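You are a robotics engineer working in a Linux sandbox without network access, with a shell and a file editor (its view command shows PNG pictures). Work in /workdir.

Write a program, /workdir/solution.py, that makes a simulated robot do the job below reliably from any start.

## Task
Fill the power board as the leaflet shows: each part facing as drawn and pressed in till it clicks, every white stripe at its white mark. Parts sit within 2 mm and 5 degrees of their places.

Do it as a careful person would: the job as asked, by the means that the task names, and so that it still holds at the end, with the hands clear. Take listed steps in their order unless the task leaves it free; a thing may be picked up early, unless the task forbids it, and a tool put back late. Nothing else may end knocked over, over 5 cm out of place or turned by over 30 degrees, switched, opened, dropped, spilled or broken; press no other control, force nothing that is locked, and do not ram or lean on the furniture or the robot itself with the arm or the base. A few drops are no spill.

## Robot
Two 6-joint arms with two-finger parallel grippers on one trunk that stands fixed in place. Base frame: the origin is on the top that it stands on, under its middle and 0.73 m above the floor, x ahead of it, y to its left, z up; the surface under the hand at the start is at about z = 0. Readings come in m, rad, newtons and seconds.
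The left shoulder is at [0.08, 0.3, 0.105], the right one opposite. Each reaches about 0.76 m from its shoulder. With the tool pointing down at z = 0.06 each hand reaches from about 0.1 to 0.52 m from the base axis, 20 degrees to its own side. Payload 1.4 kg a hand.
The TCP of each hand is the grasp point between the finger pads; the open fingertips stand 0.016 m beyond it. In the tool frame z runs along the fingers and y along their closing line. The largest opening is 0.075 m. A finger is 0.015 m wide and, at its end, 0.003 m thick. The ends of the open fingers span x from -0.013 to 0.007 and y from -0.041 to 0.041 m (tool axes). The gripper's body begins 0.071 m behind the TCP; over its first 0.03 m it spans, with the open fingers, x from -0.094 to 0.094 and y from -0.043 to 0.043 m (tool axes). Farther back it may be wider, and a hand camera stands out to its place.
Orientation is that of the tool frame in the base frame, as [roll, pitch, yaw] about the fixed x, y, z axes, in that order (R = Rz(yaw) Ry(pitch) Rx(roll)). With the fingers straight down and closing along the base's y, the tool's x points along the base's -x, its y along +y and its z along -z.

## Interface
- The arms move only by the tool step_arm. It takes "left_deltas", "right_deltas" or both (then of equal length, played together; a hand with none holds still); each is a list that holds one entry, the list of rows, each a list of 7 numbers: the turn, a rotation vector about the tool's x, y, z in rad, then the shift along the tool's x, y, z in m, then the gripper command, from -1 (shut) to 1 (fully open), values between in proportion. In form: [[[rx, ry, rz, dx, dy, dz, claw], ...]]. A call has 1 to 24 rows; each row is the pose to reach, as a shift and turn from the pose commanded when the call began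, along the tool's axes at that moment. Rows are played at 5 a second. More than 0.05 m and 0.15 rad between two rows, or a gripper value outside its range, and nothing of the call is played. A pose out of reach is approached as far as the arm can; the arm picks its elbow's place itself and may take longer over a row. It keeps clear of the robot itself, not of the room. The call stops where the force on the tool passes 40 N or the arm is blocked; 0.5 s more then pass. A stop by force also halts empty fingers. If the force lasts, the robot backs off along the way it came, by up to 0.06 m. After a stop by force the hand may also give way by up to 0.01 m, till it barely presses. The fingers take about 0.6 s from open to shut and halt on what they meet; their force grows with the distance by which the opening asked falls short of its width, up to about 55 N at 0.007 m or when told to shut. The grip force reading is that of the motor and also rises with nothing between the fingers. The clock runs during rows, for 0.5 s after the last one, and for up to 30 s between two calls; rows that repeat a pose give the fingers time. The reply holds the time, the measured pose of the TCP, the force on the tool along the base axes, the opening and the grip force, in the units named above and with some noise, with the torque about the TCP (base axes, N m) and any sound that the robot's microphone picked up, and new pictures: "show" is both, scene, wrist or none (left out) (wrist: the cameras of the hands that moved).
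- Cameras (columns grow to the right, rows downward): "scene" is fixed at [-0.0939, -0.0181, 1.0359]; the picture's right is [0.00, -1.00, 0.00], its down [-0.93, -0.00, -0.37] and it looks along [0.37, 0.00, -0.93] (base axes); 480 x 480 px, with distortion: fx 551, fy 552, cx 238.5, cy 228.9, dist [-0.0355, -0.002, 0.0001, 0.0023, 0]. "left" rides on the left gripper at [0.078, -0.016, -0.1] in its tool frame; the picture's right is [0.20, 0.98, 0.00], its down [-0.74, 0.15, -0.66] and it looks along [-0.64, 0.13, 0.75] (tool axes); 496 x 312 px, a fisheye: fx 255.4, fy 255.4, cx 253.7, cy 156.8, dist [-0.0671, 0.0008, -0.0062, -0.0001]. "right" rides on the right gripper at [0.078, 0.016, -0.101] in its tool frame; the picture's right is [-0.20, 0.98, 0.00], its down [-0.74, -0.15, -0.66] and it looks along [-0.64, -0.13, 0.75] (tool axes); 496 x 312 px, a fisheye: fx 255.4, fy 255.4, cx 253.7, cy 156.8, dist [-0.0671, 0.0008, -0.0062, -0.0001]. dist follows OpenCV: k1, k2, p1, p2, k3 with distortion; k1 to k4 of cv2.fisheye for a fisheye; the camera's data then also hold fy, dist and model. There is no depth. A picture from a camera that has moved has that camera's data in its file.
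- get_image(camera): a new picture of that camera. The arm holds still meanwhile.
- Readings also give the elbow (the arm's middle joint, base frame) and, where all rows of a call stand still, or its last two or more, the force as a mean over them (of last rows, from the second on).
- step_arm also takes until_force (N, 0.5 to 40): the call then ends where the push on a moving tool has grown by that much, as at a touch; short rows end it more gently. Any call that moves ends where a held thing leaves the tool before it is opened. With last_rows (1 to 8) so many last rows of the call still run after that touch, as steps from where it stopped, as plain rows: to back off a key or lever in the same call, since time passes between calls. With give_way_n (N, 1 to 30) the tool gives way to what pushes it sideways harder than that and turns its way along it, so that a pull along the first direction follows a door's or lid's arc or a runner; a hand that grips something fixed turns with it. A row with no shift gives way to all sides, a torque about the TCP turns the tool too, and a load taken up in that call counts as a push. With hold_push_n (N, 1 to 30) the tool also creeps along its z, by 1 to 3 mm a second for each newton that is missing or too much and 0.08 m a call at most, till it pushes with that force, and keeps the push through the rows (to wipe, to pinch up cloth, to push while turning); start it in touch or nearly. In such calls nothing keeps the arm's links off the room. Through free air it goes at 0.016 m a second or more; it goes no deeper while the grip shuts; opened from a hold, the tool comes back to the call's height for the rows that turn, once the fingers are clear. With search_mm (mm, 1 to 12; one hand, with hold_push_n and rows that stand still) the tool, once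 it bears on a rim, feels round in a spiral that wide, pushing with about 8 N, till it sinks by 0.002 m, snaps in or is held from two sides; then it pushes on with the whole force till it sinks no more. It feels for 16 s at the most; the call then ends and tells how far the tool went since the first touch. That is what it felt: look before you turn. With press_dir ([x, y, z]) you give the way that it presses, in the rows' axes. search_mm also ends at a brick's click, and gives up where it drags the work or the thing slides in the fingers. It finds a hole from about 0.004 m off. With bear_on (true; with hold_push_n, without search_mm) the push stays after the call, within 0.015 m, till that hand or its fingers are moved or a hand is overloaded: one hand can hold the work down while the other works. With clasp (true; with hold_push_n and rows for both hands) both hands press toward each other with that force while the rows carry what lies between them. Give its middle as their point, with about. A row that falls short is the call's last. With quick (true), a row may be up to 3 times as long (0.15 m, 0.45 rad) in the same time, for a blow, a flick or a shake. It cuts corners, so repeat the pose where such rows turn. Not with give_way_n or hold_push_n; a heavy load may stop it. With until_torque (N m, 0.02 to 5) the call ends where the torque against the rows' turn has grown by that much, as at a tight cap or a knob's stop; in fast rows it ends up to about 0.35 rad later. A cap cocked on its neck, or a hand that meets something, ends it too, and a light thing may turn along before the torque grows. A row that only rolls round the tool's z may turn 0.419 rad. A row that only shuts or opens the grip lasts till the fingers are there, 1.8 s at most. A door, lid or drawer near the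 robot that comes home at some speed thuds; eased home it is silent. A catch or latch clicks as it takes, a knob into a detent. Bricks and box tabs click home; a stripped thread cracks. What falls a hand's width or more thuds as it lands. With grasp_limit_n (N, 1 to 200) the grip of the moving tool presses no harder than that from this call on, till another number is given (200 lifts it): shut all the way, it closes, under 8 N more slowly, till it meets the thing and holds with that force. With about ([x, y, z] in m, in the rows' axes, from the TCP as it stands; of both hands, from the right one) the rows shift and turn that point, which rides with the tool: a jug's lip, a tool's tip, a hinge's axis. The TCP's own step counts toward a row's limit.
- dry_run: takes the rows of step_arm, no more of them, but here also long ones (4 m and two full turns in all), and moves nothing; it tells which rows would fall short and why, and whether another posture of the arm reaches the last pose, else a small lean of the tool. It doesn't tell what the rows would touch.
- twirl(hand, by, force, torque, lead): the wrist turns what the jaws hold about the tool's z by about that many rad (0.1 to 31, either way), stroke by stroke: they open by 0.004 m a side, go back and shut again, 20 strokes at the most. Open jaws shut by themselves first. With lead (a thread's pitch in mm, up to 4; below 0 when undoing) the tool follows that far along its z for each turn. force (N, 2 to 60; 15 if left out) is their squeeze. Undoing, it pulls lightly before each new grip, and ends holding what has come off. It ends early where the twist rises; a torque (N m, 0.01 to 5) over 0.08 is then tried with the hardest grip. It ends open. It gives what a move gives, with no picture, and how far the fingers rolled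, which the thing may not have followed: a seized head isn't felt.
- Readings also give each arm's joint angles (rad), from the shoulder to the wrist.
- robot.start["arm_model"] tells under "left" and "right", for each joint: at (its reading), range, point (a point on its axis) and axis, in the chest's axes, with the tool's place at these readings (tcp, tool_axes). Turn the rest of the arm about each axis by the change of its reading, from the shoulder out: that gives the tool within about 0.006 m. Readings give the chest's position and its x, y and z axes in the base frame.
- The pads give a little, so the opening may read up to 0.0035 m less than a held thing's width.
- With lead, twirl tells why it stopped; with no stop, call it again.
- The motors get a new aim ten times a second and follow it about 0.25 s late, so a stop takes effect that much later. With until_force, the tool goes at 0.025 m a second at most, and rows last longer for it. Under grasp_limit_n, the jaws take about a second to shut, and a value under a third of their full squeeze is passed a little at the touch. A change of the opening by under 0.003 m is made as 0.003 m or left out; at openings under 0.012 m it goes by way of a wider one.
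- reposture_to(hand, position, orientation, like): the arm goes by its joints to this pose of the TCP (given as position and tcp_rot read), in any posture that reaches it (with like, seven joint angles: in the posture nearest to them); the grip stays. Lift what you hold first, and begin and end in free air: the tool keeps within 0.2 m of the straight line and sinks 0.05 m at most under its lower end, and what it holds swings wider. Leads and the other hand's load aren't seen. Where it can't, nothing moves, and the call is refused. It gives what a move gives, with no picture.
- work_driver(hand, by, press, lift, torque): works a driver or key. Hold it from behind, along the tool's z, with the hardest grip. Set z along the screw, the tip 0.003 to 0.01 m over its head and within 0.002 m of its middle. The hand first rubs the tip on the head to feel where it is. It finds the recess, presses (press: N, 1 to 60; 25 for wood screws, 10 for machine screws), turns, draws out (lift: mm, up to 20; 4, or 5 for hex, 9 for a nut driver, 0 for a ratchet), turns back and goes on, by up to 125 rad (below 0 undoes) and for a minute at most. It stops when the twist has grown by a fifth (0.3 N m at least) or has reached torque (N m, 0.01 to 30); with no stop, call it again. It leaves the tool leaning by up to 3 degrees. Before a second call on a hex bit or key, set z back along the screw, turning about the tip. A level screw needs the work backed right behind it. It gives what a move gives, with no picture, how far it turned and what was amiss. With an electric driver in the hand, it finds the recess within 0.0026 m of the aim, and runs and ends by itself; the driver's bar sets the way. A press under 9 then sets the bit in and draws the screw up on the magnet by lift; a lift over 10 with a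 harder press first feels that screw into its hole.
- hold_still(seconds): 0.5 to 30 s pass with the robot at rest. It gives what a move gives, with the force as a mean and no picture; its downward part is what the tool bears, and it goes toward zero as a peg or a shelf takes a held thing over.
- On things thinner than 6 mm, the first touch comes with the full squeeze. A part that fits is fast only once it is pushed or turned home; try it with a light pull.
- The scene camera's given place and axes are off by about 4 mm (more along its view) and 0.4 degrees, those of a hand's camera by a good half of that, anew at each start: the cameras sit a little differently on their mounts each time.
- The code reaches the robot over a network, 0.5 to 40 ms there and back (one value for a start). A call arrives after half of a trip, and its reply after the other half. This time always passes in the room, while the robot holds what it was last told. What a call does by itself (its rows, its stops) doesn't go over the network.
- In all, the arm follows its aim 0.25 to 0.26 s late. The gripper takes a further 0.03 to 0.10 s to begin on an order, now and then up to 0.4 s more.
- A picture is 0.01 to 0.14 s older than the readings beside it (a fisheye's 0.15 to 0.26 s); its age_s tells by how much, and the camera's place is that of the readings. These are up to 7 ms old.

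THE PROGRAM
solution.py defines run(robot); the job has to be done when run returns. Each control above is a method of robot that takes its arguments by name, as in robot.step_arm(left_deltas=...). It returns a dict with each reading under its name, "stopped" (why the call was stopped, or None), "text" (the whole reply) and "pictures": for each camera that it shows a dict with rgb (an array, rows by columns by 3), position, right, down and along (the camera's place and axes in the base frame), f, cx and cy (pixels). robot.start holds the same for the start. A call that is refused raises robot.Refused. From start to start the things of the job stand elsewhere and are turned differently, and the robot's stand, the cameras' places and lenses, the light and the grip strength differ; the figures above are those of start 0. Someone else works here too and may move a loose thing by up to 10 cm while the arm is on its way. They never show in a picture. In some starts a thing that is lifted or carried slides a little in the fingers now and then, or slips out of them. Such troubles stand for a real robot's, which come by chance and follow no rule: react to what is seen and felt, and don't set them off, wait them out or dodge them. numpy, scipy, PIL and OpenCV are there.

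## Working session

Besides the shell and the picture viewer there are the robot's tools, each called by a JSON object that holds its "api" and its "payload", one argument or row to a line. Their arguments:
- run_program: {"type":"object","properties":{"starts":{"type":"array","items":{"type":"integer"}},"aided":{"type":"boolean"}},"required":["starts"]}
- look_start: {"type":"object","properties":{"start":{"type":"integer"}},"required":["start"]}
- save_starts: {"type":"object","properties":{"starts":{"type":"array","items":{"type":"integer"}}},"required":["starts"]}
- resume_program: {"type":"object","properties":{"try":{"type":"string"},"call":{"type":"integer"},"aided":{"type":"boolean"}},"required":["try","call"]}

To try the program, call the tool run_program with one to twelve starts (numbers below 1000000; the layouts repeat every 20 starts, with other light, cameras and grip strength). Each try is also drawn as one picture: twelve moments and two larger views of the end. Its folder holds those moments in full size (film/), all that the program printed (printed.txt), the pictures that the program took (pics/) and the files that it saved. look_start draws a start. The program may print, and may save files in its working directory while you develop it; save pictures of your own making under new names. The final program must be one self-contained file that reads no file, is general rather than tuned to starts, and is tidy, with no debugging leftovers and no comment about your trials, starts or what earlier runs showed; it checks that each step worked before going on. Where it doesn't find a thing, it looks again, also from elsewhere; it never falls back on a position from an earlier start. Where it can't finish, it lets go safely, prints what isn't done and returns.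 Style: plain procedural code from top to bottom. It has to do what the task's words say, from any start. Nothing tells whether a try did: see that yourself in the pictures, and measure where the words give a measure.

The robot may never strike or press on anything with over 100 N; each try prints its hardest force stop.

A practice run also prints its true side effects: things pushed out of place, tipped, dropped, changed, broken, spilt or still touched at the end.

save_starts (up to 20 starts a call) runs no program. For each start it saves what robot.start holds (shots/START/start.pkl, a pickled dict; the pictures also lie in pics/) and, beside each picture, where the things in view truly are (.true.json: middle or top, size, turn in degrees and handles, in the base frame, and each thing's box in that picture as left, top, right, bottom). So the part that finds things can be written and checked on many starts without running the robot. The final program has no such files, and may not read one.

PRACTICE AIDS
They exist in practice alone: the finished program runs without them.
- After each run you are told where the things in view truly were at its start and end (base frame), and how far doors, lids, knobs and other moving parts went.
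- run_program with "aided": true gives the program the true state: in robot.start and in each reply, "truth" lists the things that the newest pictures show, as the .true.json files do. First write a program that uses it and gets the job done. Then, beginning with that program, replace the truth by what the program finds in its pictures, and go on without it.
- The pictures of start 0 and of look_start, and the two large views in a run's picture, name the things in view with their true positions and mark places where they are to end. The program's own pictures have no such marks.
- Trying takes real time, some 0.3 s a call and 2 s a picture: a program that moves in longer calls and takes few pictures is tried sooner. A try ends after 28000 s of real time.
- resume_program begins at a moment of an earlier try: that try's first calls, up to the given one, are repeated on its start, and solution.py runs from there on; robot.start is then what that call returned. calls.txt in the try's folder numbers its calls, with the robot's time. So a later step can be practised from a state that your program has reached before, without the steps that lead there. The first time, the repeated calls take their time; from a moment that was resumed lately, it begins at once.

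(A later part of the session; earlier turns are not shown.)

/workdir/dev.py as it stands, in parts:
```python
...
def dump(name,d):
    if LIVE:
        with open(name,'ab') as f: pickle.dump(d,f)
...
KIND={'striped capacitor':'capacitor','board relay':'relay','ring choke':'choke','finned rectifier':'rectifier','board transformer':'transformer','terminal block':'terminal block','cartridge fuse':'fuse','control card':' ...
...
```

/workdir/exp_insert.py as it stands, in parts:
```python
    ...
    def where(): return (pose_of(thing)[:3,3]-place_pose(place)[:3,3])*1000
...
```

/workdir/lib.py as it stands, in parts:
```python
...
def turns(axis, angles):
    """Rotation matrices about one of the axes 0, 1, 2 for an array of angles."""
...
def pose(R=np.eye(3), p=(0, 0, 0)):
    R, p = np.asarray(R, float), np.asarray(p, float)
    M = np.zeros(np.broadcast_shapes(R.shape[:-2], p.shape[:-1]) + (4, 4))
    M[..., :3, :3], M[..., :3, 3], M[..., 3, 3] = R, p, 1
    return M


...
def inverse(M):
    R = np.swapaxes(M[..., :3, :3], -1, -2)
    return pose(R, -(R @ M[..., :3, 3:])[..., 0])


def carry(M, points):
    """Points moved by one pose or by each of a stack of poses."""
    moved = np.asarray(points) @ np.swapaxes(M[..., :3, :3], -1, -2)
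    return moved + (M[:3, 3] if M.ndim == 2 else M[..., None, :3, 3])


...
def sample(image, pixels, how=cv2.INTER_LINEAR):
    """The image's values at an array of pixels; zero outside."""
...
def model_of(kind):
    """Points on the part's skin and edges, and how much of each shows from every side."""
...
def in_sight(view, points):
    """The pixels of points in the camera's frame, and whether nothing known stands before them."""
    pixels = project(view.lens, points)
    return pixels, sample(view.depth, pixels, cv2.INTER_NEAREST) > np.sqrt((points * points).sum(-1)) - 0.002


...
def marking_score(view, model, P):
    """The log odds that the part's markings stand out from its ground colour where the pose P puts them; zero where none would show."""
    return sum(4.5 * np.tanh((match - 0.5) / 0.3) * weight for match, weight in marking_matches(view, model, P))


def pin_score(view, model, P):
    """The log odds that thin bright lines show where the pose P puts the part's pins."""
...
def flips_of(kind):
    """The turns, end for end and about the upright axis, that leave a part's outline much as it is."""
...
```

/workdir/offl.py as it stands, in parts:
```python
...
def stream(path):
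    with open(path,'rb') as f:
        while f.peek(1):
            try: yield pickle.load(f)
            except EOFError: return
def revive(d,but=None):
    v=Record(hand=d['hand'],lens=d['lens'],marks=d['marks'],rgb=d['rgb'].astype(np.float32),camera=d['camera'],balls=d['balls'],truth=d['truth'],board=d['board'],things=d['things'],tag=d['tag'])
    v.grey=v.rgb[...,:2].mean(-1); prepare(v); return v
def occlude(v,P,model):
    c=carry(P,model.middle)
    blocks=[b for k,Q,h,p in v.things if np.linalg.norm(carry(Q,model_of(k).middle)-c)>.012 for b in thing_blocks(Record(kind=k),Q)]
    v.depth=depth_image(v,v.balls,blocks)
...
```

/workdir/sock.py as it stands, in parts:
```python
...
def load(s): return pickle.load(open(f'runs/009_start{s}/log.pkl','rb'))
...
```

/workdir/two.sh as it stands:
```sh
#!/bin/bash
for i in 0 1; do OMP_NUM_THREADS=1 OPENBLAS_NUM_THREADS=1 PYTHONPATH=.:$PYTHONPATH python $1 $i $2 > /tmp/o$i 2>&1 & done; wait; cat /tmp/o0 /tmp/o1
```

View /workdir/v/a.png

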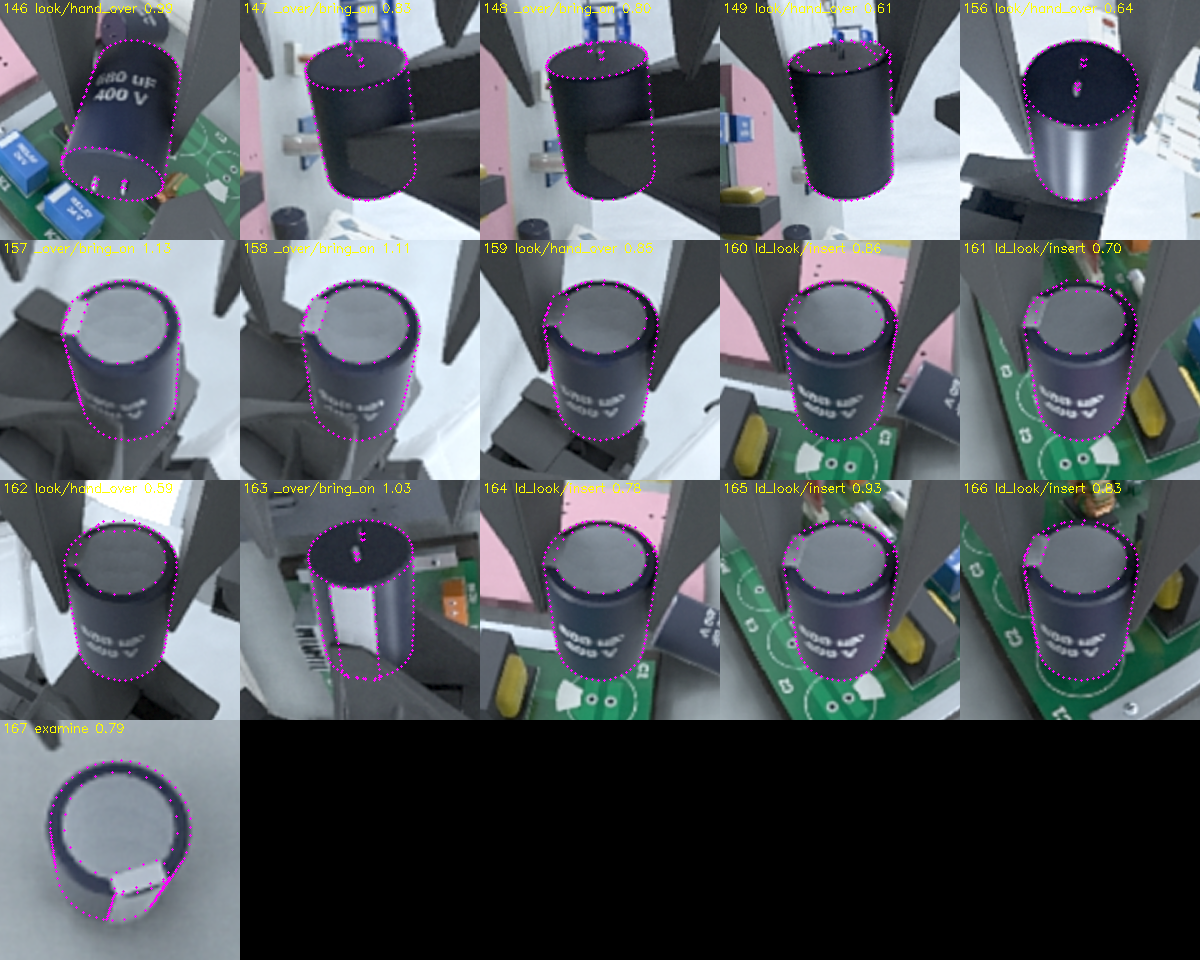

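```bash
cd /workdir && cat src/15_sight.py | sed -n '1,152p'; grep -n -A3 '"capacitor"' src/05_shapes.py; grep -n -B1 -A22 "^def model_of" src/05_shapes.py; cat refits.py | head -50
```

```text
# ---------------------------------------------------------------- finding a part's pose in a picture

def prepare(view):
    """Adds to a view how well each pixel fits each paint, and the way its edges run."""
    log = np.log(cv2.GaussianBlur(view.rgb, (0, 0), 0.5) + 8)
    tone = np.stack([log[..., 0] - log[..., 1], log[..., 2] - log[..., 1], log[..., 1]], -1)
    few = tone[::3, ::3].reshape(-1, 3)
    grey = few[(abs(few[:, :2]).max(1) < 0.22) & (few[:, 2] >= np.percentile(few[:, 2], 55))]
    view.tone = tone - np.float32(np.median(grey, 0) if len(grey) > 50 else [0, 0, 4.9])
    width, counts = np.float32([0.04, 0.04, 0.12]), (80, 80, 40)
    cells = np.ravel_multi_index(tuple(np.moveaxis((view.tone / width + (40, 40, 28)).astype(int), -1, 0)), counts, mode="clip")
    usual = ndimage.gaussian_filter(np.bincount(cells.ravel(), minlength=np.prod(counts)).reshape(counts) / cells.size / width.prod(), 0.8)
    view.usual, view.fits = np.log(usual + 0.03).astype(np.float32).ravel()[cells], {}
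    smooth = cv2.GaussianBlur(log, (0, 0), 0.6)
    gx, gy = cv2.Sobel(smooth, cv2.CV_32F, 1, 0) / 8, cv2.Sobel(smooth, cv2.CV_32F, 0, 1) / 8
    xx, yy, xy = (gx * gx).sum(-1), (gy * gy).sum(-1), (gx * gy).sum(-1)
    view.busy = 4 * cv2.GaussianBlur((xx + yy) / (xx + yy + 0.005), (0, 0), 2)
    view.grain = cv2.GaussianBlur(np.stack([yy - xx, -2 * xy], -1) / (xx + yy + 0.005)[..., None], (0, 0), 0.7)


@cache
def looks_of(paint):
    """The share, mean and spread of each tone that a paint can take: plain, in deep shade, under glare, or mirroring the board."""
    mean, spread = np.reshape(PAINTS[paint], (2, 3))
    light = np.exp(2.2 * (mean[2] + np.r_[mean[0], 0, mean[1]]))
    looks = [(1, mean, spread), (0.15, mean * [1.25, 1.4, 1] - [0, 0, 0.5], spread), (0.1, mean * [0.9, 0.8, 1] - [0, 0, 1], spread)]
    for white in (0.12, 0.35, 0.9, 2):
        red, green, blue = np.log(light + white) / 2.2
        washed = white / (light[1] + white)
        looks.append((0.08, (red - green, blue - green, green), spread * (1 - washed) + np.array([0.07, 0.05, 0.17]) * washed))
    return looks + [(0.2, (-0.17, -0.05, -0.55), (0.08, 0.04, 0.25))] * (paint == "metal")


def paint_fit(view, paint):
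    """The log odds, for each pixel, that it shows this paint."""
    if paint not in view.fits:
        odds = [np.float32(np.log(share / 15.75 / np.prod(spread))) - (view.tone - np.float32(mean)) ** 2 @ (0.5 / np.float32(spread) ** 2)
                for share, mean, spread in looks_of(paint)]
        view.fits[paint] = np.clip(np.max(odds, 0) - view.usual, -2, 3)
    return view.fits[paint]


def in_sight(view, points):
    """The pixels of points in the camera's frame, and whether nothing known stands before them."""
    pixels = project(view.lens, points)
    return pixels, sample(view.depth, pixels, cv2.INTER_NEAREST) > np.sqrt((points * points).sum(-1)) - 0.002


def likeness(view, model, poses, stride=1):
    """How well the picture shows the part at each of the poses, by colours and by edges, and how much of it is in sight."""
    M = (inverse(view.camera) @ poses).astype(np.float32)
    side = ((inverse(M)[:, :3, 3] - model.middle) @ SIGHT_LINES.T).argmax(1)
    used = np.flatnonzero(model.skin_shown[np.unique(side)].any(0))[::stride]
    pixels, seen = in_sight(view, carry(M, model.skin[used].astype(np.float32)))
    area, colours = model.skin_shown[:, used][side], 0
    for paint in np.unique(model.paint[used]):
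        own = model.paint[used] == paint
        colours += (sample(paint_fit(view, list(PAINTS)[paint]), pixels[:, own]) * area[:, own] * seen[:, own]).sum(1)
    colours, share = colours / area.sum(1).mean(), (area * seen).sum(1) / area.sum(1)
    used = np.flatnonzero(model.edge_shown[np.unique(side)].any(0))[::stride]
    pixels, seen = in_sight(view, carry(M, model.edge[used].astype(np.float32)))
    way = unit(project(view.lens, carry(M, (model.edge + model.along * MM)[used].astype(np.float32))) - pixels)
    grain, length = sample(view.grain, pixels), model.edge_shown[:, used][side]
    edges = grain[..., 0] * (way[..., 0] ** 2 - way[..., 1] ** 2) + grain[..., 1] * 2 * way[..., 0] * way[..., 1]
    return colours / 3 + (edges * length * seen).sum(1) / length.sum(1), share


def marking_matches(view, model, P):
    """For each of the part's markings that would show at the pose P: how well it stands out there (0 to 1), and how much that counts."""
    M = inverse(view.camera) @ P
    corners = project(view.lens, carry(M, model.corners)).clip(0, 500)
    pixels = np.stack(np.meshgrid(*[np.arange(low - 2, high + 3) for low, high in zip(corners.min(0), corners.max(0))]), -1)
    paint, ranges = (values.reshape(pixels.shape[:2]) for values in paints_along(model, M, rays(view.lens, pixels).reshape(-1, 3)))
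    seen = ndimage.binary_erosion((paint >= 0) & (sample(view.depth, pixels, cv2.INTER_NEAREST) > ranges - 0.002), iterations=2)
    tone, ground = sample(view.tone, pixels), model.paints[0]
    for mark in set(model.paints) - {ground}:
        mask = ndimage.gaussian_filter((paint == mark) * 1.0, 1.3)
        near = seen & ndimage.binary_dilation(paint == mark, iterations=5) & ~ndimage.binary_dilation((paint != mark) & (paint != ground) & (paint >= 0))
        if near.sum() > 10:
            contrast = np.subtract(*[list(PAINTS.values())[k][:3] for k in (mark, ground)])
            telling = contrast * [1, 1, 0.1]
            wanted, found = (values - values.mean() for values in (mask[near], tone[near] @ telling / (contrast @ telling)))
            size, overlap = wanted @ wanted + 1e-6, max(wanted @ found, 0)
            yield min(overlap / size, 1) * overlap / np.sqrt(size * (found @ found) + 1e-9), size ** 2 / (size ** 2 + 100)


def marking_score(view, model, P):
    """The log odds that the part's markings stand out from its ground colour where the pose P puts them; zero where none would show."""
    return sum(4.5 * np.tanh((match - 0.5) / 0.3) * weight for match, weight in marking_matches(view, model, P))


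def pin_score(view, model, P):
    """The log odds that thin bright lines show where the pose P puts the part's pins."""
    M, scores = inverse(view.camera) @ P, []
    eye = inverse(M)[:3, 3]
    for points in model.pins:
        pixels, seen = in_sight(view, carry(M, points))
        if seen.all() and not hidden(model, points + 0.002 * unit(eye - points), eye).any():
            along = pixels[-1] - pixels[0]
            profile = sample(view.tone, pixels[:, None] + np.arange(-4.5, 4.6, 0.5)[:, None] * unit(along[::-1] * [1, -1]))[..., 2].mean(0)
            ridge = (profile[5:-5] - np.maximum(profile[:-10], profile[10:])).max()
            scores.append(np.clip((ridge - 0.055) / 0.04, -0.5, 1) * min(np.linalg.norm(along) / 2.5, 1))
    return 1.5 * np.mean(scores) if scores else 0


def nudges(v):
    return pose(Rotation.from_rotvec(v[:, :3]).as_matrix(), v[:, 3:])


def best_near(views, model, start, spread, rounds=5, count=120, pull=0.004):
    """The pose round the start (covariance along the part's axes) that the pictures show best, by drawing and narrowing."""
    trust, mean, scatter = np.linalg.inv(spread), np.zeros(6), spread
    for _ in range(rounds):
        v = mean + now.chance.normal(size=(count, 6)) @ np.linalg.cholesky(scatter).T
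        v[0] = mean
        scores = sum(likeness(view, model, start @ nudges(v), 2)[0] for view in views) / len(views) - pull * ((v @ trust) * v).sum(1)
        best = v[np.argsort(-scores)[:count // 10]]
        mean, scatter = best.mean(0), 0.8 * np.cov(best.T) + 0.12 * scatter
    return start @ nudge(mean)


def edge_misses(view, model, M, reach):
    """For the part's edges: how far (pixels) the picture's edges lie from them, how that depends on the pose, and how clear they are."""
    shown = showing_edges(model, inverse(M)[:3, 3])
    points, along = model.edge[shown], model.along[shown]
    pixels, seen = in_sight(view, carry(M, points))
    by_point = pixel_jacobian(view.lens, carry(M, points)) @ M[:3, :3]
    across = unit((by_point @ along[..., None])[..., 0])[:, ::-1] * [1, -1]
    steps = np.arange(-reach - 1, reach + 1.1, 0.5)
    spots = pixels[:, None, None] + steps[:, None, None] * across[:, None, None] + np.array([-1, 0, 1])[:, None] * (across[:, ::-1] * [1, -1])[:, None, None]
    strip = sample(view.rgb, spots, cv2.INTER_CUBIC).mean(2)
    slope = np.linalg.norm(strip[:, 2:] - strip[:, :-2], axis=-1) / (strip.mean((1, 2))[:, None] + 30)
    tops = (slope[:, 1:-1] >= slope[:, 2:]) & (slope[:, 1:-1] > slope[:, :-2])
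    k, n = (tops * np.sqrt(slope[:, 1:-1]) * np.exp(-(steps[2:-2] / reach) ** 2)).argmax(1) + 1, np.arange(len(points))
    miss = steps[k + 1] + 0.5 * np.clip(peak(slope[n, k - 1], slope[n, k], slope[n, k + 1]), -1, 1)
    clear = tops[n, k - 1] * np.clip(slope[n, k] / 0.15 - 0.2, 0, 1) * seen
    return miss, np.einsum("na,nai->ni", across, by_point @ motion_jacobian(points)), clear


def fit_edges(views, model, expected, spread, fitted):
    """Sharpens a fitted pose by the part's edges in the pictures, with a pull toward the expected pose."""
    trust = np.linalg.inv(spread)
    for reach in (3, 3, 2, 2, 1.5):
        miss, J, clear = map(np.concatenate, zip(*[edge_misses(view, model, inverse(view.camera) @ fitted, reach) for view in views]))
        step = np.zeros(6)
        for _ in range(3):
            weight = clear / (1 + ((miss - J @ step) / (0.45 * reach)) ** 2) ** 2 / 0.8 ** 2
            step = np.linalg.solve(J.T * weight @ J + trust, J.T * weight @ miss + trust @ gap(fitted, expected))
        fitted = fitted @ nudge(step)
    return fitted
47:    "capacitor": [rod("navy", 2, (0, 0), (17.4, 17.4, 16.4), (0, 49, 50), 24), rod("white", 2, (0, 0), 17.55, (0.5, 48.8), 4, (156.5, 203.5)),
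48-                  rod("metal", 2, (0, 0), 14, (49, 50.4), 20), box("white", (-16.3, -11.4), (-6.7, 6.7), (49, 50.6)), *pins((5, 0), (-5, 0))],
49-    "pink pad": [box("pink", (-105, 105), (-60, 60), (0, 12))],
50-    "grey pad": [box("slate", (-105, 105), (-60, 60), (0, 12))],
95-@cache
96:def model_of(kind):
97-    """Points on the part's skin and edges, and how much of each shows from every side."""
98-    chance, planes, skin, edge = np.random.default_rng(0), [], [], []
99-    corners = np.concatenate([points for _, points in SHAPES[kind]]) * MM
100-    low, high = corners.min(0), corners.max(0)
101-    size = np.linalg.norm(high - low)
102-    for paint, points in SHAPES[kind]:
103-        faces, triangles, normals, edges = solid(points * MM)
104-        planes.append(faces)
105-        areas = np.linalg.norm(np.cross(triangles[:, 1] - triangles[:, 0], triangles[:, 2] - triangles[:, 0]), axis=1) / 2
106-        count = int(np.clip(220 * areas.sum() / size ** 2, 12, 1500 / len(SHAPES[kind])))
107-        k = np.searchsorted(np.cumsum(areas), (np.arange(count) + 0.5) / count * areas.sum())
108-        spots = np.einsum("nk,nkd->nd", chance.dirichlet([1.5] * 3, count), triangles[k])
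109-        skin += [[*spot, *normal, areas.sum() / count, list(PAINTS).index(paint)] for spot, normal in zip(spots, normals[k])]
110-        for a, b, one, other in edges:
111-            length = np.linalg.norm(b - a)
112-            count = int(length / size * 22 + 0.7)
113-            edge += [[*a + (b - a) * (i + 0.5) / count, *unit(b - a), *one, *other, length / count] for i in range(count)]
114-    skin, edge = np.array(skin), np.array(edge)
115-    model = Record(kind=kind, corners=corners, low=low, high=high, middle=(low + high) / 2, size=size, planes=np.concatenate(planes),
116-                   starts=np.cumsum([0] + [len(p) for p in planes[:-1]]), skin=skin[:, :3], paint=skin[:, 7].astype(int), edge=edge[:, :3],
117-                   along=edge[:, 3:6], beside=edge[:, 6:12].reshape(-1, 2, 3), sharp=(edge[:, 6:9] * edge[:, 9:12]).sum(1) < 0.5)
118-    model.paints = np.array([list(PAINTS).index(paint) for paint, _ in SHAPES[kind]])
# two.sh refits.py TAG : refit logged fits of a run from perturbed starts -> /tmp/rf_TAG_i.pkl ; python refits.py show TAG...
from offl import *
import sys,glob,collections
if sys.argv[1]=='show':
    for tag in sys.argv[2:]:
        R=[r for i in (0,1) for r in pickle.load(open(f'/tmp/rf_{tag}_{i}.pkl','rb'))]; G=collections.defaultdict(list)
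        for r in R: G[r['kind'][:4],r['where']].append(r)
        print('==',tag)
        for k in sorted(G):
            g=G[k]; e=np.array([r['err'] for r in g])*1000; s=np.array([r['score'] for r in g]); z=np.array([r['null'] for r in g])
            print(*k,len(g),f"err {np.median(e):.1f}/{np.percentile(e,90):.1f} score {np.percentile(s,5):.2f}/{np.median(s):.2f} null {np.median(z):.2f}/{np.percentile(z,95):.2f}",*[f"{r['run']}#{r['i']}:{r['err']*1000:.0f}" for r in g if r['err']>.005][:5])
    sys.exit()
out=[]
for d in sorted(glob.glob('runs/019_start*'))[int(sys.argv[1])::2]:
    F=loads(d+'/fits.pkl'); by=collections.defaultdict(list)
    for i,f in enumerate(F):
        if 'spread' in f: by[f['n']].append((i,f))
    T={}
    for vd in stream(d+'/views.pkl'): T.update({t['name']:t for t in vd['truth']})
    B=true_board(list(T.values())); last=-9
    for n,vd in enumerate(stream(d+'/views.pkl')):
        if n not in by: continue
        if 'offset_from' in vd['tag']:
            if n-last<4: continue
            last=n
        v=revive(vd)
        for i,f in by[n]:
            m=model_of(f['kind']); now.chance=np.random.default_rng(i); c=carry(f['P'],m.middle)
            ts=[t for t in vd['truth'] if KIND.get(t['name'])==f['kind']]
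            if not ts: continue
            tc=min((carry(vd['board']@inverse(B),np.array(t['centre'])) for t in ts),key=lambda x:np.linalg.norm(x-c))
            if np.linalg.norm(tc-carry(f['start'],m.middle))>.012: continue
            occlude(v,f['start'],m); S=f['spread']
            start=f['start']@nudge(np.linalg.cholesky(S)@now.chance.normal(size=6)*.7)
            def go(start):
                near,far=best_near([v],m,start,1.5*S,pull=.012),best_near([v],m,start,9*S,6); w=np.diff(joint_likeness([v],m,np.array([near,far])))[0]>.12
                P=fit_edges([v],m,start,S*(9 if w else 1),far if w else near); return joint_likeness([v],m,P[None])[0],P
            s,P=go(start); a=now.chance.uniform(0,6.3); z=go(shift([.7*m.size*np.cos(a),.7*m.size*np.sin(a),0])@start)[0]
            out.append(dict(run=d.split('start')[1],i=i,kind=f['kind'],where='loose' if 'check' in f['tag'] or 'top' in f['tag'] else 'held' if 'hold_look' in f['tag'] else 'taker',err=np.linalg.norm(carry(P,m.middle)-tc),score=s,null=z,P=P,n=n,d=d,tag=f['tag'],e=tc-carry(P,m.middle)))
pickle.dump(out,open(f'/tmp/rf_{sys.argv[2]}_{sys.argv[1]}.pkl','wb'))
```

```bash
cd /workdir && cat > /tmp/capset.py <<'E'
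from offl import *
import glob,collections
out=[]
for d in sorted(glob.glob('runs/01[5-9]_start*')+glob.glob('runs/02*_start*')):
    if not os.path.exists(d+'/fits.pkl') or not os.path.exists(d+'/views.pkl'): continue
    try: F=list(stream(d+'/fits.pkl'))
    except Exception: continue
    by=collections.defaultdict(list)
    for i,f in enumerate(F):
        if f['kind']=='capacitor' and f['tag']!='examine':
            by[f['n']].append((i,f))
            if f.get('n2',f['n'])!=f['n']: by[f['n2']].append((i,f))
    if not by: continue
    k=0
    for n,vd in enumerate(stream(d+'/views.pkl')):
        if n not in by or 'balls' not in vd or 'things' not in vd: continue
        i,f=by[n][0]; m=model_of('capacitor'); P=f['P']; c=carry(P,m.middle)
        T=[t for t in vd['truth'] if KIND.get(t['name'])=='capacitor']
        if not T: continue
        t=min(T,key=lambda t:np.linalg.norm(t['centre']-c))
        if np.linalg.norm(t['centre']-c)>.012 or t['tilt']>20 or P[2,2]<.9: continue
        if 'seek' in f['tag'] or 'lambda' in f['tag']:
            k+=1
            if k%3: continue
        yaw=np.arctan2(P[1,0],P[0,0]); P=P@pose(turns(2,np.radians(t['yaw']+90)-yaw))
        own=any(h==vd['hand'] and kk=='capacitor' for kk,Q,h,p in vd['things'])
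        out.append(dict(vd=vd,P=P,run=d[5:].replace('_start','_'),i=i,n=n,tag=f['tag'],own=own))
print(len(out),sum(o['own'] for o in out),len({o['run'] for o in out}))
pickle.dump(out,open('/tmp/capset.pkl','wb'))
E
time PYTHONPATH=.:$PYTHONPATH python /tmp/capset.py
```

```text
257 196 17
real	0m3.926s
user	0m1.493s
sys	0m2.116s
```

```bash
cd /workdir && cat > /tmp/capev.py <<'E'
from offl import *
D=pickle.load(open('/tmp/capset.pkl','rb')); m=model_of('capacitor'); F=flips_of('capacitor')
out=[]
for o in D:
    v=revive(o['vd']); occlude(v,o['P'],m); P=o['P']
    old=np.array([marking_score(v,m,M)+pin_score(v,m,M) for M in P@F])
    a=np.arange(72)*np.pi/36; r=np.arange(8,19.1,.5)*MM
    pts=np.stack([-np.cos(a)[:,None]*r,-np.sin(a)[:,None]*r,np.full((72,len(r)),.0502)],-1)
    px,seen=in_sight(v,carry(inverse(v.camera)@P,pts.reshape(-1,3))); px=px.reshape(72,-1,2)
    eye=inverse(P)[:3]@v.camera[:,3]-[0,0,.05]
    out.append(dict(old=old,tone=sample(v.tone,px),seen=seen.reshape(72,-1),px=px,eye=eye,**{k:o[k] for k in('run','i','n','tag','own')}))
pickle.dump(out,open('/tmp/capev.pkl','wb'))
E
time PYTHONPATH=.:$PYTHONPATH python /tmp/capev.py; cat > /tmp/capv.py <<'E'
import pickle,numpy as np,cv2
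D=pickle.load(open('/tmp/capev.pkl','rb'))
mg=np.array([o['old'][[35,0,1]].max()-o['old'][3:34].max() for o in D]); own=np.array([o['own'] for o in D])
print(np.percentile(mg[own],[0,2,5,10,25,50]).round(1),(mg[own]<0).sum(),np.percentile(mg[~own],[0,2,5,10,25,50]).round(1),(mg[~own]<0).sum())
T=[]
for k in list(np.argsort(mg)[:30])+list(np.argsort(mg)[30::13][:18]):
    o=D[k]; t=np.roll(o['tone'],36,0).transpose(1,0,2); g=np.exp(t[...,2:])*130*np.exp(np.stack([t[...,1],0*t[...,0],t[...,0]],-1)); g=g*(.4+.6*np.roll(o['seen'],36,0).T[...,None])
    im=cv2.resize(g.clip(0,255).astype(np.uint8),None,fx=4,fy=4,interpolation=cv2.INTER_NEAREST); im=cv2.copyMakeBorder(im,14,2,2,2,0)
    cv2.putText(im,f"{k} {o['run']} {'own' if o['own'] else ''} {mg[k]:.1f} el{np.degrees(np.arcsin(o['eye'][2]/np.linalg.norm(o['eye']))):.0f} az{np.degrees(np.arctan2(-o['eye'][1],-o['eye'][0])):.0f}",(2,11),0,.4,(0,255,255)); T.append(im)
cv2.imwrite('v/a.png',np.vstack([np.hstack(T[i:i+4]) for i in range(0,len(T)-3,4)]))
E
python /tmp/capv.py
```

```text
[-5.7 -2.6 -0.2  0.9  3.1  4.3] 10 [-1.  -0.5 -0.   1.7  3.5  4. ] 6
real	4m29.440s
user	8m37.489s
sys	0m13.674s
```

View /workdir/v/a.png

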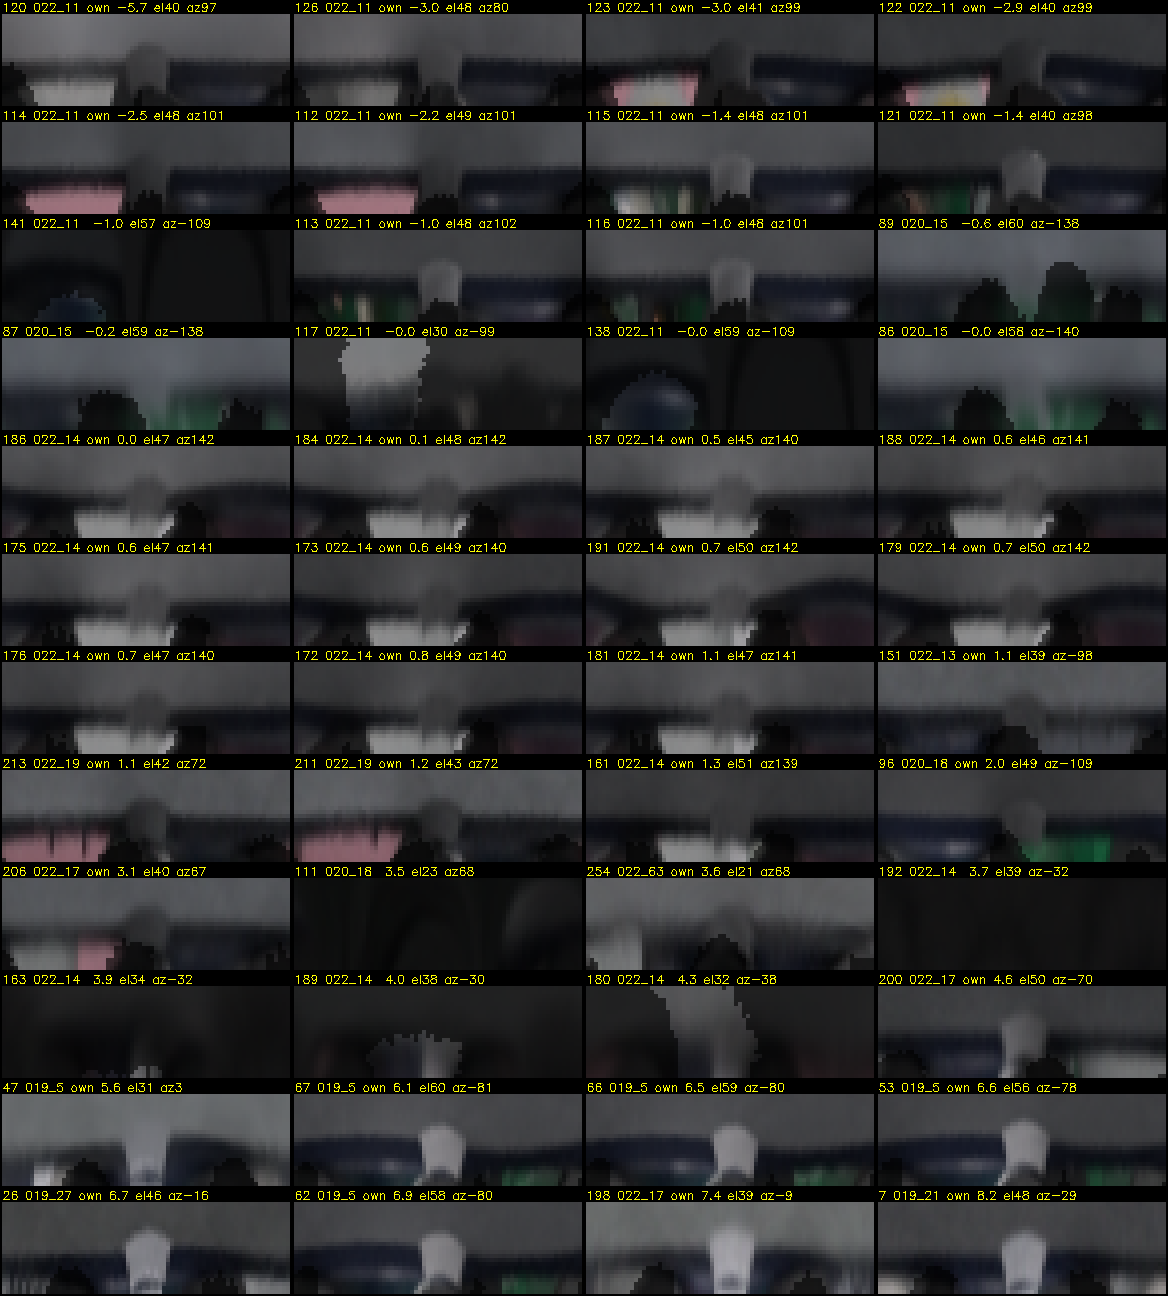

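```bash
cd /workdir && cat > /tmp/capv2.py <<'E'
import pickle,numpy as np,itertools
D=pickle.load(open('/tmp/capev.pkl','rb')); own=np.array([o['own'] for o in D]); r=np.arange(8,19.1,.5)
def rim(o,lo,hi,blue):
    t=o['tone']; g=t[...,2]-blue*t[...,1]; band=(r>=lo)&(r<=hi)
    seen=o['seen'][:,band].all(1)&(o['eye'][2]>.25*np.linalg.norm(o['eye']))
    b=g[:,band].min(1)
    def mean(ks):
        w=sum(np.roll(seen,k) for k in ks)*1.; return sum(np.roll(b*seen,k) for k in ks)/(w+1e-9),w/len(ks)
    (c,wc),(l,wl),(q,wq)=mean(range(-3,4)),mean(range(6,10)),mean(range(-9,-5))
    side=np.where(np.minimum(wl,wq)>0,np.maximum(l,q),l+q)
    return (c-side)[::2],(wc*np.maximum(wl,wq))[::2]
for lo,hi,blue in ((13,16,0),(13,15.5,0),(13,16,1),(12.5,15.5,1),(13.5,15.5,1),(13,15.5,2),(13,15,1)):
    R=[rim(o,lo,hi,blue) for o in D]; s=np.array([x[0] for x in R]); w=np.array([x[1] for x in R])
    tr=np.where(w[:,[35,0,1]]>.5,s[:,[35,0,1]],-9).max(1); fa=np.where(w[:,4:33]>.5,s[:,4:33],-9).max(1)
    new=4*np.tanh((s-.18)/.15)*w; old=np.array([o['old'][:36] for o in D])
    line=f"{lo} {hi} {blue} true{np.percentile(tr[tr>-9],[0,2,10,50]).round(2)} false{np.percentile(fa[fa>-9],[50,90,98,100]).round(2)}"
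    for S in (new,new+old):
        mg=S[:,[35,0,1]].max(1)-S[:,3:34].max(1); line+=f" own{np.percentile(mg[own],[0,2,10]).round(1)} other{np.percentile(mg[~own],[0,2,10]).round(1)}"
    print(line)
E
python /tmp/capv2.py
```

```text
13 16 0 true[-0.21  0.31  0.47  1.08] false[0.12 0.23 0.38 0.87] own[-2.7 -1.5  0.3] other[-2.  -1.2  0. ] own[-1.9  0.4  2.9] other[-1.  -0.8  3.3]
13 15.5 0 true[-0.04  0.13  0.4   1.06] false[0.12 0.22 0.32 0.78] own[-2.6 -1.8  1.4] other[-1.9 -1.7  0. ] own[-2.1  0.3  4.8] other[-1.8 -0.8  3.3]
13 16 1 true[-0.19  0.29  0.51  1.25] false[0.14 0.29 0.42 0.97] own[-3.  -2.  -0.5] other[-1.9 -1.2  0. ] own[-2.6 -1.   2.6] other[-1.2 -0.8  3. ]
12.5 15.5 1 true[-0.05  0.15  0.41  1.21] false[0.14 0.27 0.39 0.87] own[-2.4 -2.   0.9] other[-2.1 -1.7  0. ] own[-2.4 -1.   4.2] other[-2.  -0.8  3.1]
13.5 15.5 1 true[-0.05  0.15  0.4   1.22] false[0.15 0.27 0.39 0.87] own[-2.4 -2.1  0.9] other[-2.1 -1.7  0. ] own[-2.4 -1.   4.2] other[-2.  -0.8  3.1]
13 15.5 2 true[-0.04  0.18  0.41  1.37] false[0.17 0.33 0.47 0.95] own[-3.4 -1.7  0.3] other[-2.2 -1.7  0. ] own[-2.7 -1.3  3.8] other[-2.2 -0.8  2.8]
13 15 1 true[-0.02  0.13  0.35  1.19] false[0.15 0.25 0.36 0.71] own[-2.5 -1.3  1.5] other[-2.8 -1.7  0. ] own[-2.3 -1.   4.9] other[-2.8 -0.8  2.8]
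```

```bash
cd /workdir && cat > /tmp/capv3.py <<'E'
import pickle,numpy as np,cv2
exec(open('/tmp/capv2.py').read().split('for lo,hi')[0])
R=[rim(o,13,15.5,0) for o in D]; s=np.array([x[0] for x in R]); w=np.array([x[1] for x in R]); S=4*np.tanh((s-.18)/.15)*w
mg=S[:,[35,0,1]].max(1)-S[:,3:34].max(1); T=[]
for k in np.argsort(mg)[:32]:
    o=D[k]; t=np.roll(o['tone'],36,0).transpose(1,0,2); g=np.exp(t[...,2:])*200*np.exp(np.stack([t[...,1],0*t[...,0],t[...,0]],-1)); g=g*np.where(np.roll(o['seen'],36,0).T[...,None],1,[.4,.4,1])
    im=cv2.resize(g.clip(0,255).astype(np.uint8),None,fx=4,fy=4,interpolation=cv2.INTER_NEAREST); im=cv2.copyMakeBorder(im,14,2,2,2,0)
    j=3+S[k,3:34].argmax(); cv2.circle(im,(int(((2*j+36)%72)*4+4),20),3,(0,0,255),-1)
    cv2.putText(im,f"{k} {o['run']} {'own' if o['own'] else ''} {mg[k]:.1f} s{s[k,0]:.2f} w{w[k,0]:.1f} f{s[k,j]:.2f}",(2,11),0,.4,(0,255,255)); T.append(im)
cv2.imwrite('v/a.png',np.vstack([np.hstack(T[i:i+4]) for i in range(0,len(T)-3,4)]))
E
python /tmp/capv3.py
```

```text
(no output)
```

View /workdir/v/a.png

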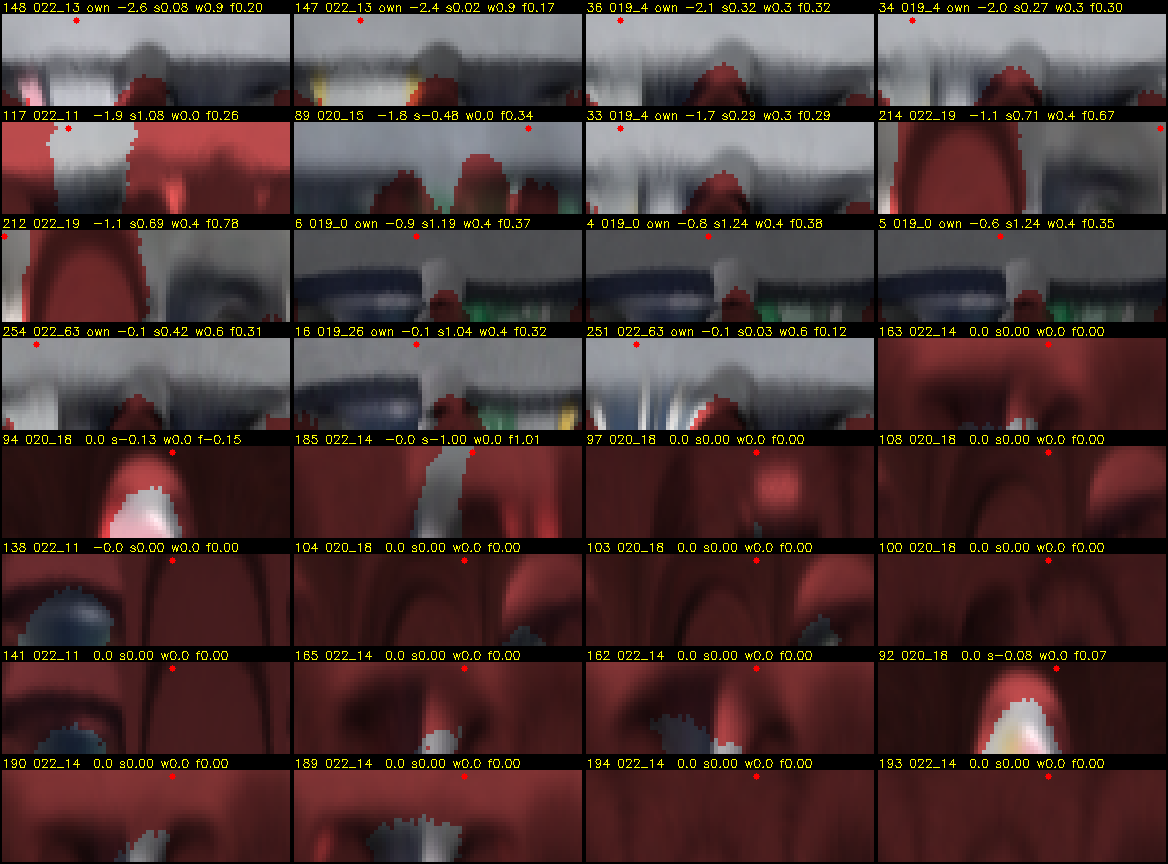

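```bash
cd /workdir && cat > /tmp/capv4.py <<'E'
import pickle,numpy as np,itertools
D=pickle.load(open('/tmp/capev.pkl','rb')); own=np.array([o['own'] for o in D]); r=np.arange(8,19.1,.5)
def rim(o,a,b,c,vis):
    g=o['tone'][...,2]; I=lambda x,y:(r>=x)&(r<=y)
    seen=o['seen'][:,I(12,vis)].all(1)&(o['eye'][2]>.25*np.linalg.norm(o['eye']))
    v=g[:,I(13,b)].min(1)-c*g[:,I(*a)].mean(1)
    def mean(ks):
        w=sum(np.roll(seen,k) for k in ks)*1.; return sum(np.roll(v*seen,k) for k in ks)/(w+1e-9),w/len(ks)
    (m,wc),(l,wl),(q,wq)=mean(range(-3,4)),mean(range(6,10)),mean(range(-9,-5))
    side=np.where(np.minimum(wl,wq)>0,np.maximum(l,q),l+q)
    return (m-side)[::2],(wc*np.minimum(wl+wq,1))[::2]
old=np.array([o['old'][:36] for o in D])
for a,b,c,vis in [((12,13),15.5,c,vis) for c in(0,.5,1) for vis in(15.5,14)]+[((11.5,12.5),15.5,.7,14),((12,13),15,.7,14),((12,13),16,.7,14),((12.5,13),15.5,.7,14),((12,13),15.5,.7,13)]:
    R=[rim(o,a,b,c,vis) for o in D]; s=np.array([x[0] for x in R]); w=np.array([x[1] for x in R])
    tr=np.where(w[:,[35,0,1]]>.5,s[:,[35,0,1]],-9).max(1); fa=np.where(w[:,4:33]>.5,s[:,4:33],-9).max(1)
    new=np.clip((s-.15)/.05,-3,5)*w
    line=f"{a} {b} {c} {vis} true{np.percentile(tr[tr>-9],[0,2,10,50]).round(2)} false{np.percentile(fa[fa>-9],[50,90,98,100]).round(2)}"
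    for S in (new,new+old):
        mg=S[:,[35,0,1]].max(1)-S[:,3:34].max(1); line+=f" own{np.percentile(mg[own],[0,2,10]).round(1)} other{np.percentile(mg[~own],[0,2,10]).round(1)}"
    print(line)
E
python /tmp/capv4.py
```

```text
(12, 13) 15.5 0 15.5 true[-0.04  0.12  0.4   1.06] false[0.12 0.22 0.32 0.78] own[-2.6 -2.   1.5] other[-2.2 -2.   0. ] own[-1.5  0.9  4.5] other[-2.1 -0.8  3.4]
(12, 13) 15.5 0 14 true[0.02 0.16 0.4  1.07] false[0.12 0.22 0.32 0.78] own[-2.9 -0.2  3.2] other[-2.2 -1.9  0. ] own[-0.8  1.   5.2] other[-2.  -0.8  3.4]
(12, 13) 15.5 0.5 15.5 true[0.05 0.28 0.45 1.  ] false[0.12 0.22 0.34 0.74] own[-1.6  0.1  2.6] other[-2.1 -1.9  0. ] own[-0.2  0.9  5.4] other[-2.1 -0.8  3.4]
(12, 13) 15.5 0.5 14 true[0.22 0.31 0.45 1.  ] false[0.12 0.22 0.35 0.74] own[0.6 1.9 3.3] other[-2.1 -1.9  0. ] own[-0.2  1.7  6.5] other[-2.1 -0.8  3.4]
(12, 13) 15.5 1 15.5 true[0.1  0.13 0.45 0.91] false[0.12 0.22 0.34 0.71] own[-1.8  0.4  3.1] other[-2.3 -2.1 -0.4] own[-0.7  0.9  5.7] other[-2.1 -0.8  3.3]
(12, 13) 15.5 1 14 true[0.1  0.2  0.51 0.91] false[0.12 0.22 0.37 0.71] own[-1.8  1.1  3.6] other[-1.9 -1.8 -0.4] own[-0.7  1.6  6.9] other[-1.6 -0.8  3.3]
(11.5, 12.5) 15.5 0.7 14 true[0.28 0.34 0.48 1.02] false[0.12 0.22 0.34 0.75] own[0.5 1.8 3.6] other[-2.1 -1.9  0. ] own[-0.3  1.6  6.6] other[-2.1 -0.8  3.4]
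(12, 13) 15 0.7 14 true[0.22 0.28 0.45 0.93] false[0.13 0.22 0.31 0.58] own[0.7 2.8 3.7] other[-1.9 -1.7  0. ] own[0.1 1.6 7.1] other[-1.8 -0.8  3.4]
(12, 13) 16 0.7 14 true[0.13 0.27 0.45 0.97] false[0.11 0.22 0.41 0.82] own[-0.2  0.3  3.4] other[-2.  -1.8  0. ] own[-0.   1.6  5.8] other[-1.8 -0.8  3.4]
(12.5, 13) 15.5 0.7 14 true[0.22 0.28 0.47 0.95] false[0.12 0.22 0.37 0.72] own[0.3 1.1 3.5] other[-1.9 -1.7  0. ] own[0.3 1.6 6.8] other[-1.8 -0.8  3.4]
(12, 13) 15.5 0.7 13 true[0.25 0.31 0.48 0.98] false[0.12 0.22 0.38 0.73] own[0.3 2.2 3.5] other[-1.9 -0.7  0. ] own[0.1 1.6 6.9] other[-1.  -0.   3.4]
```

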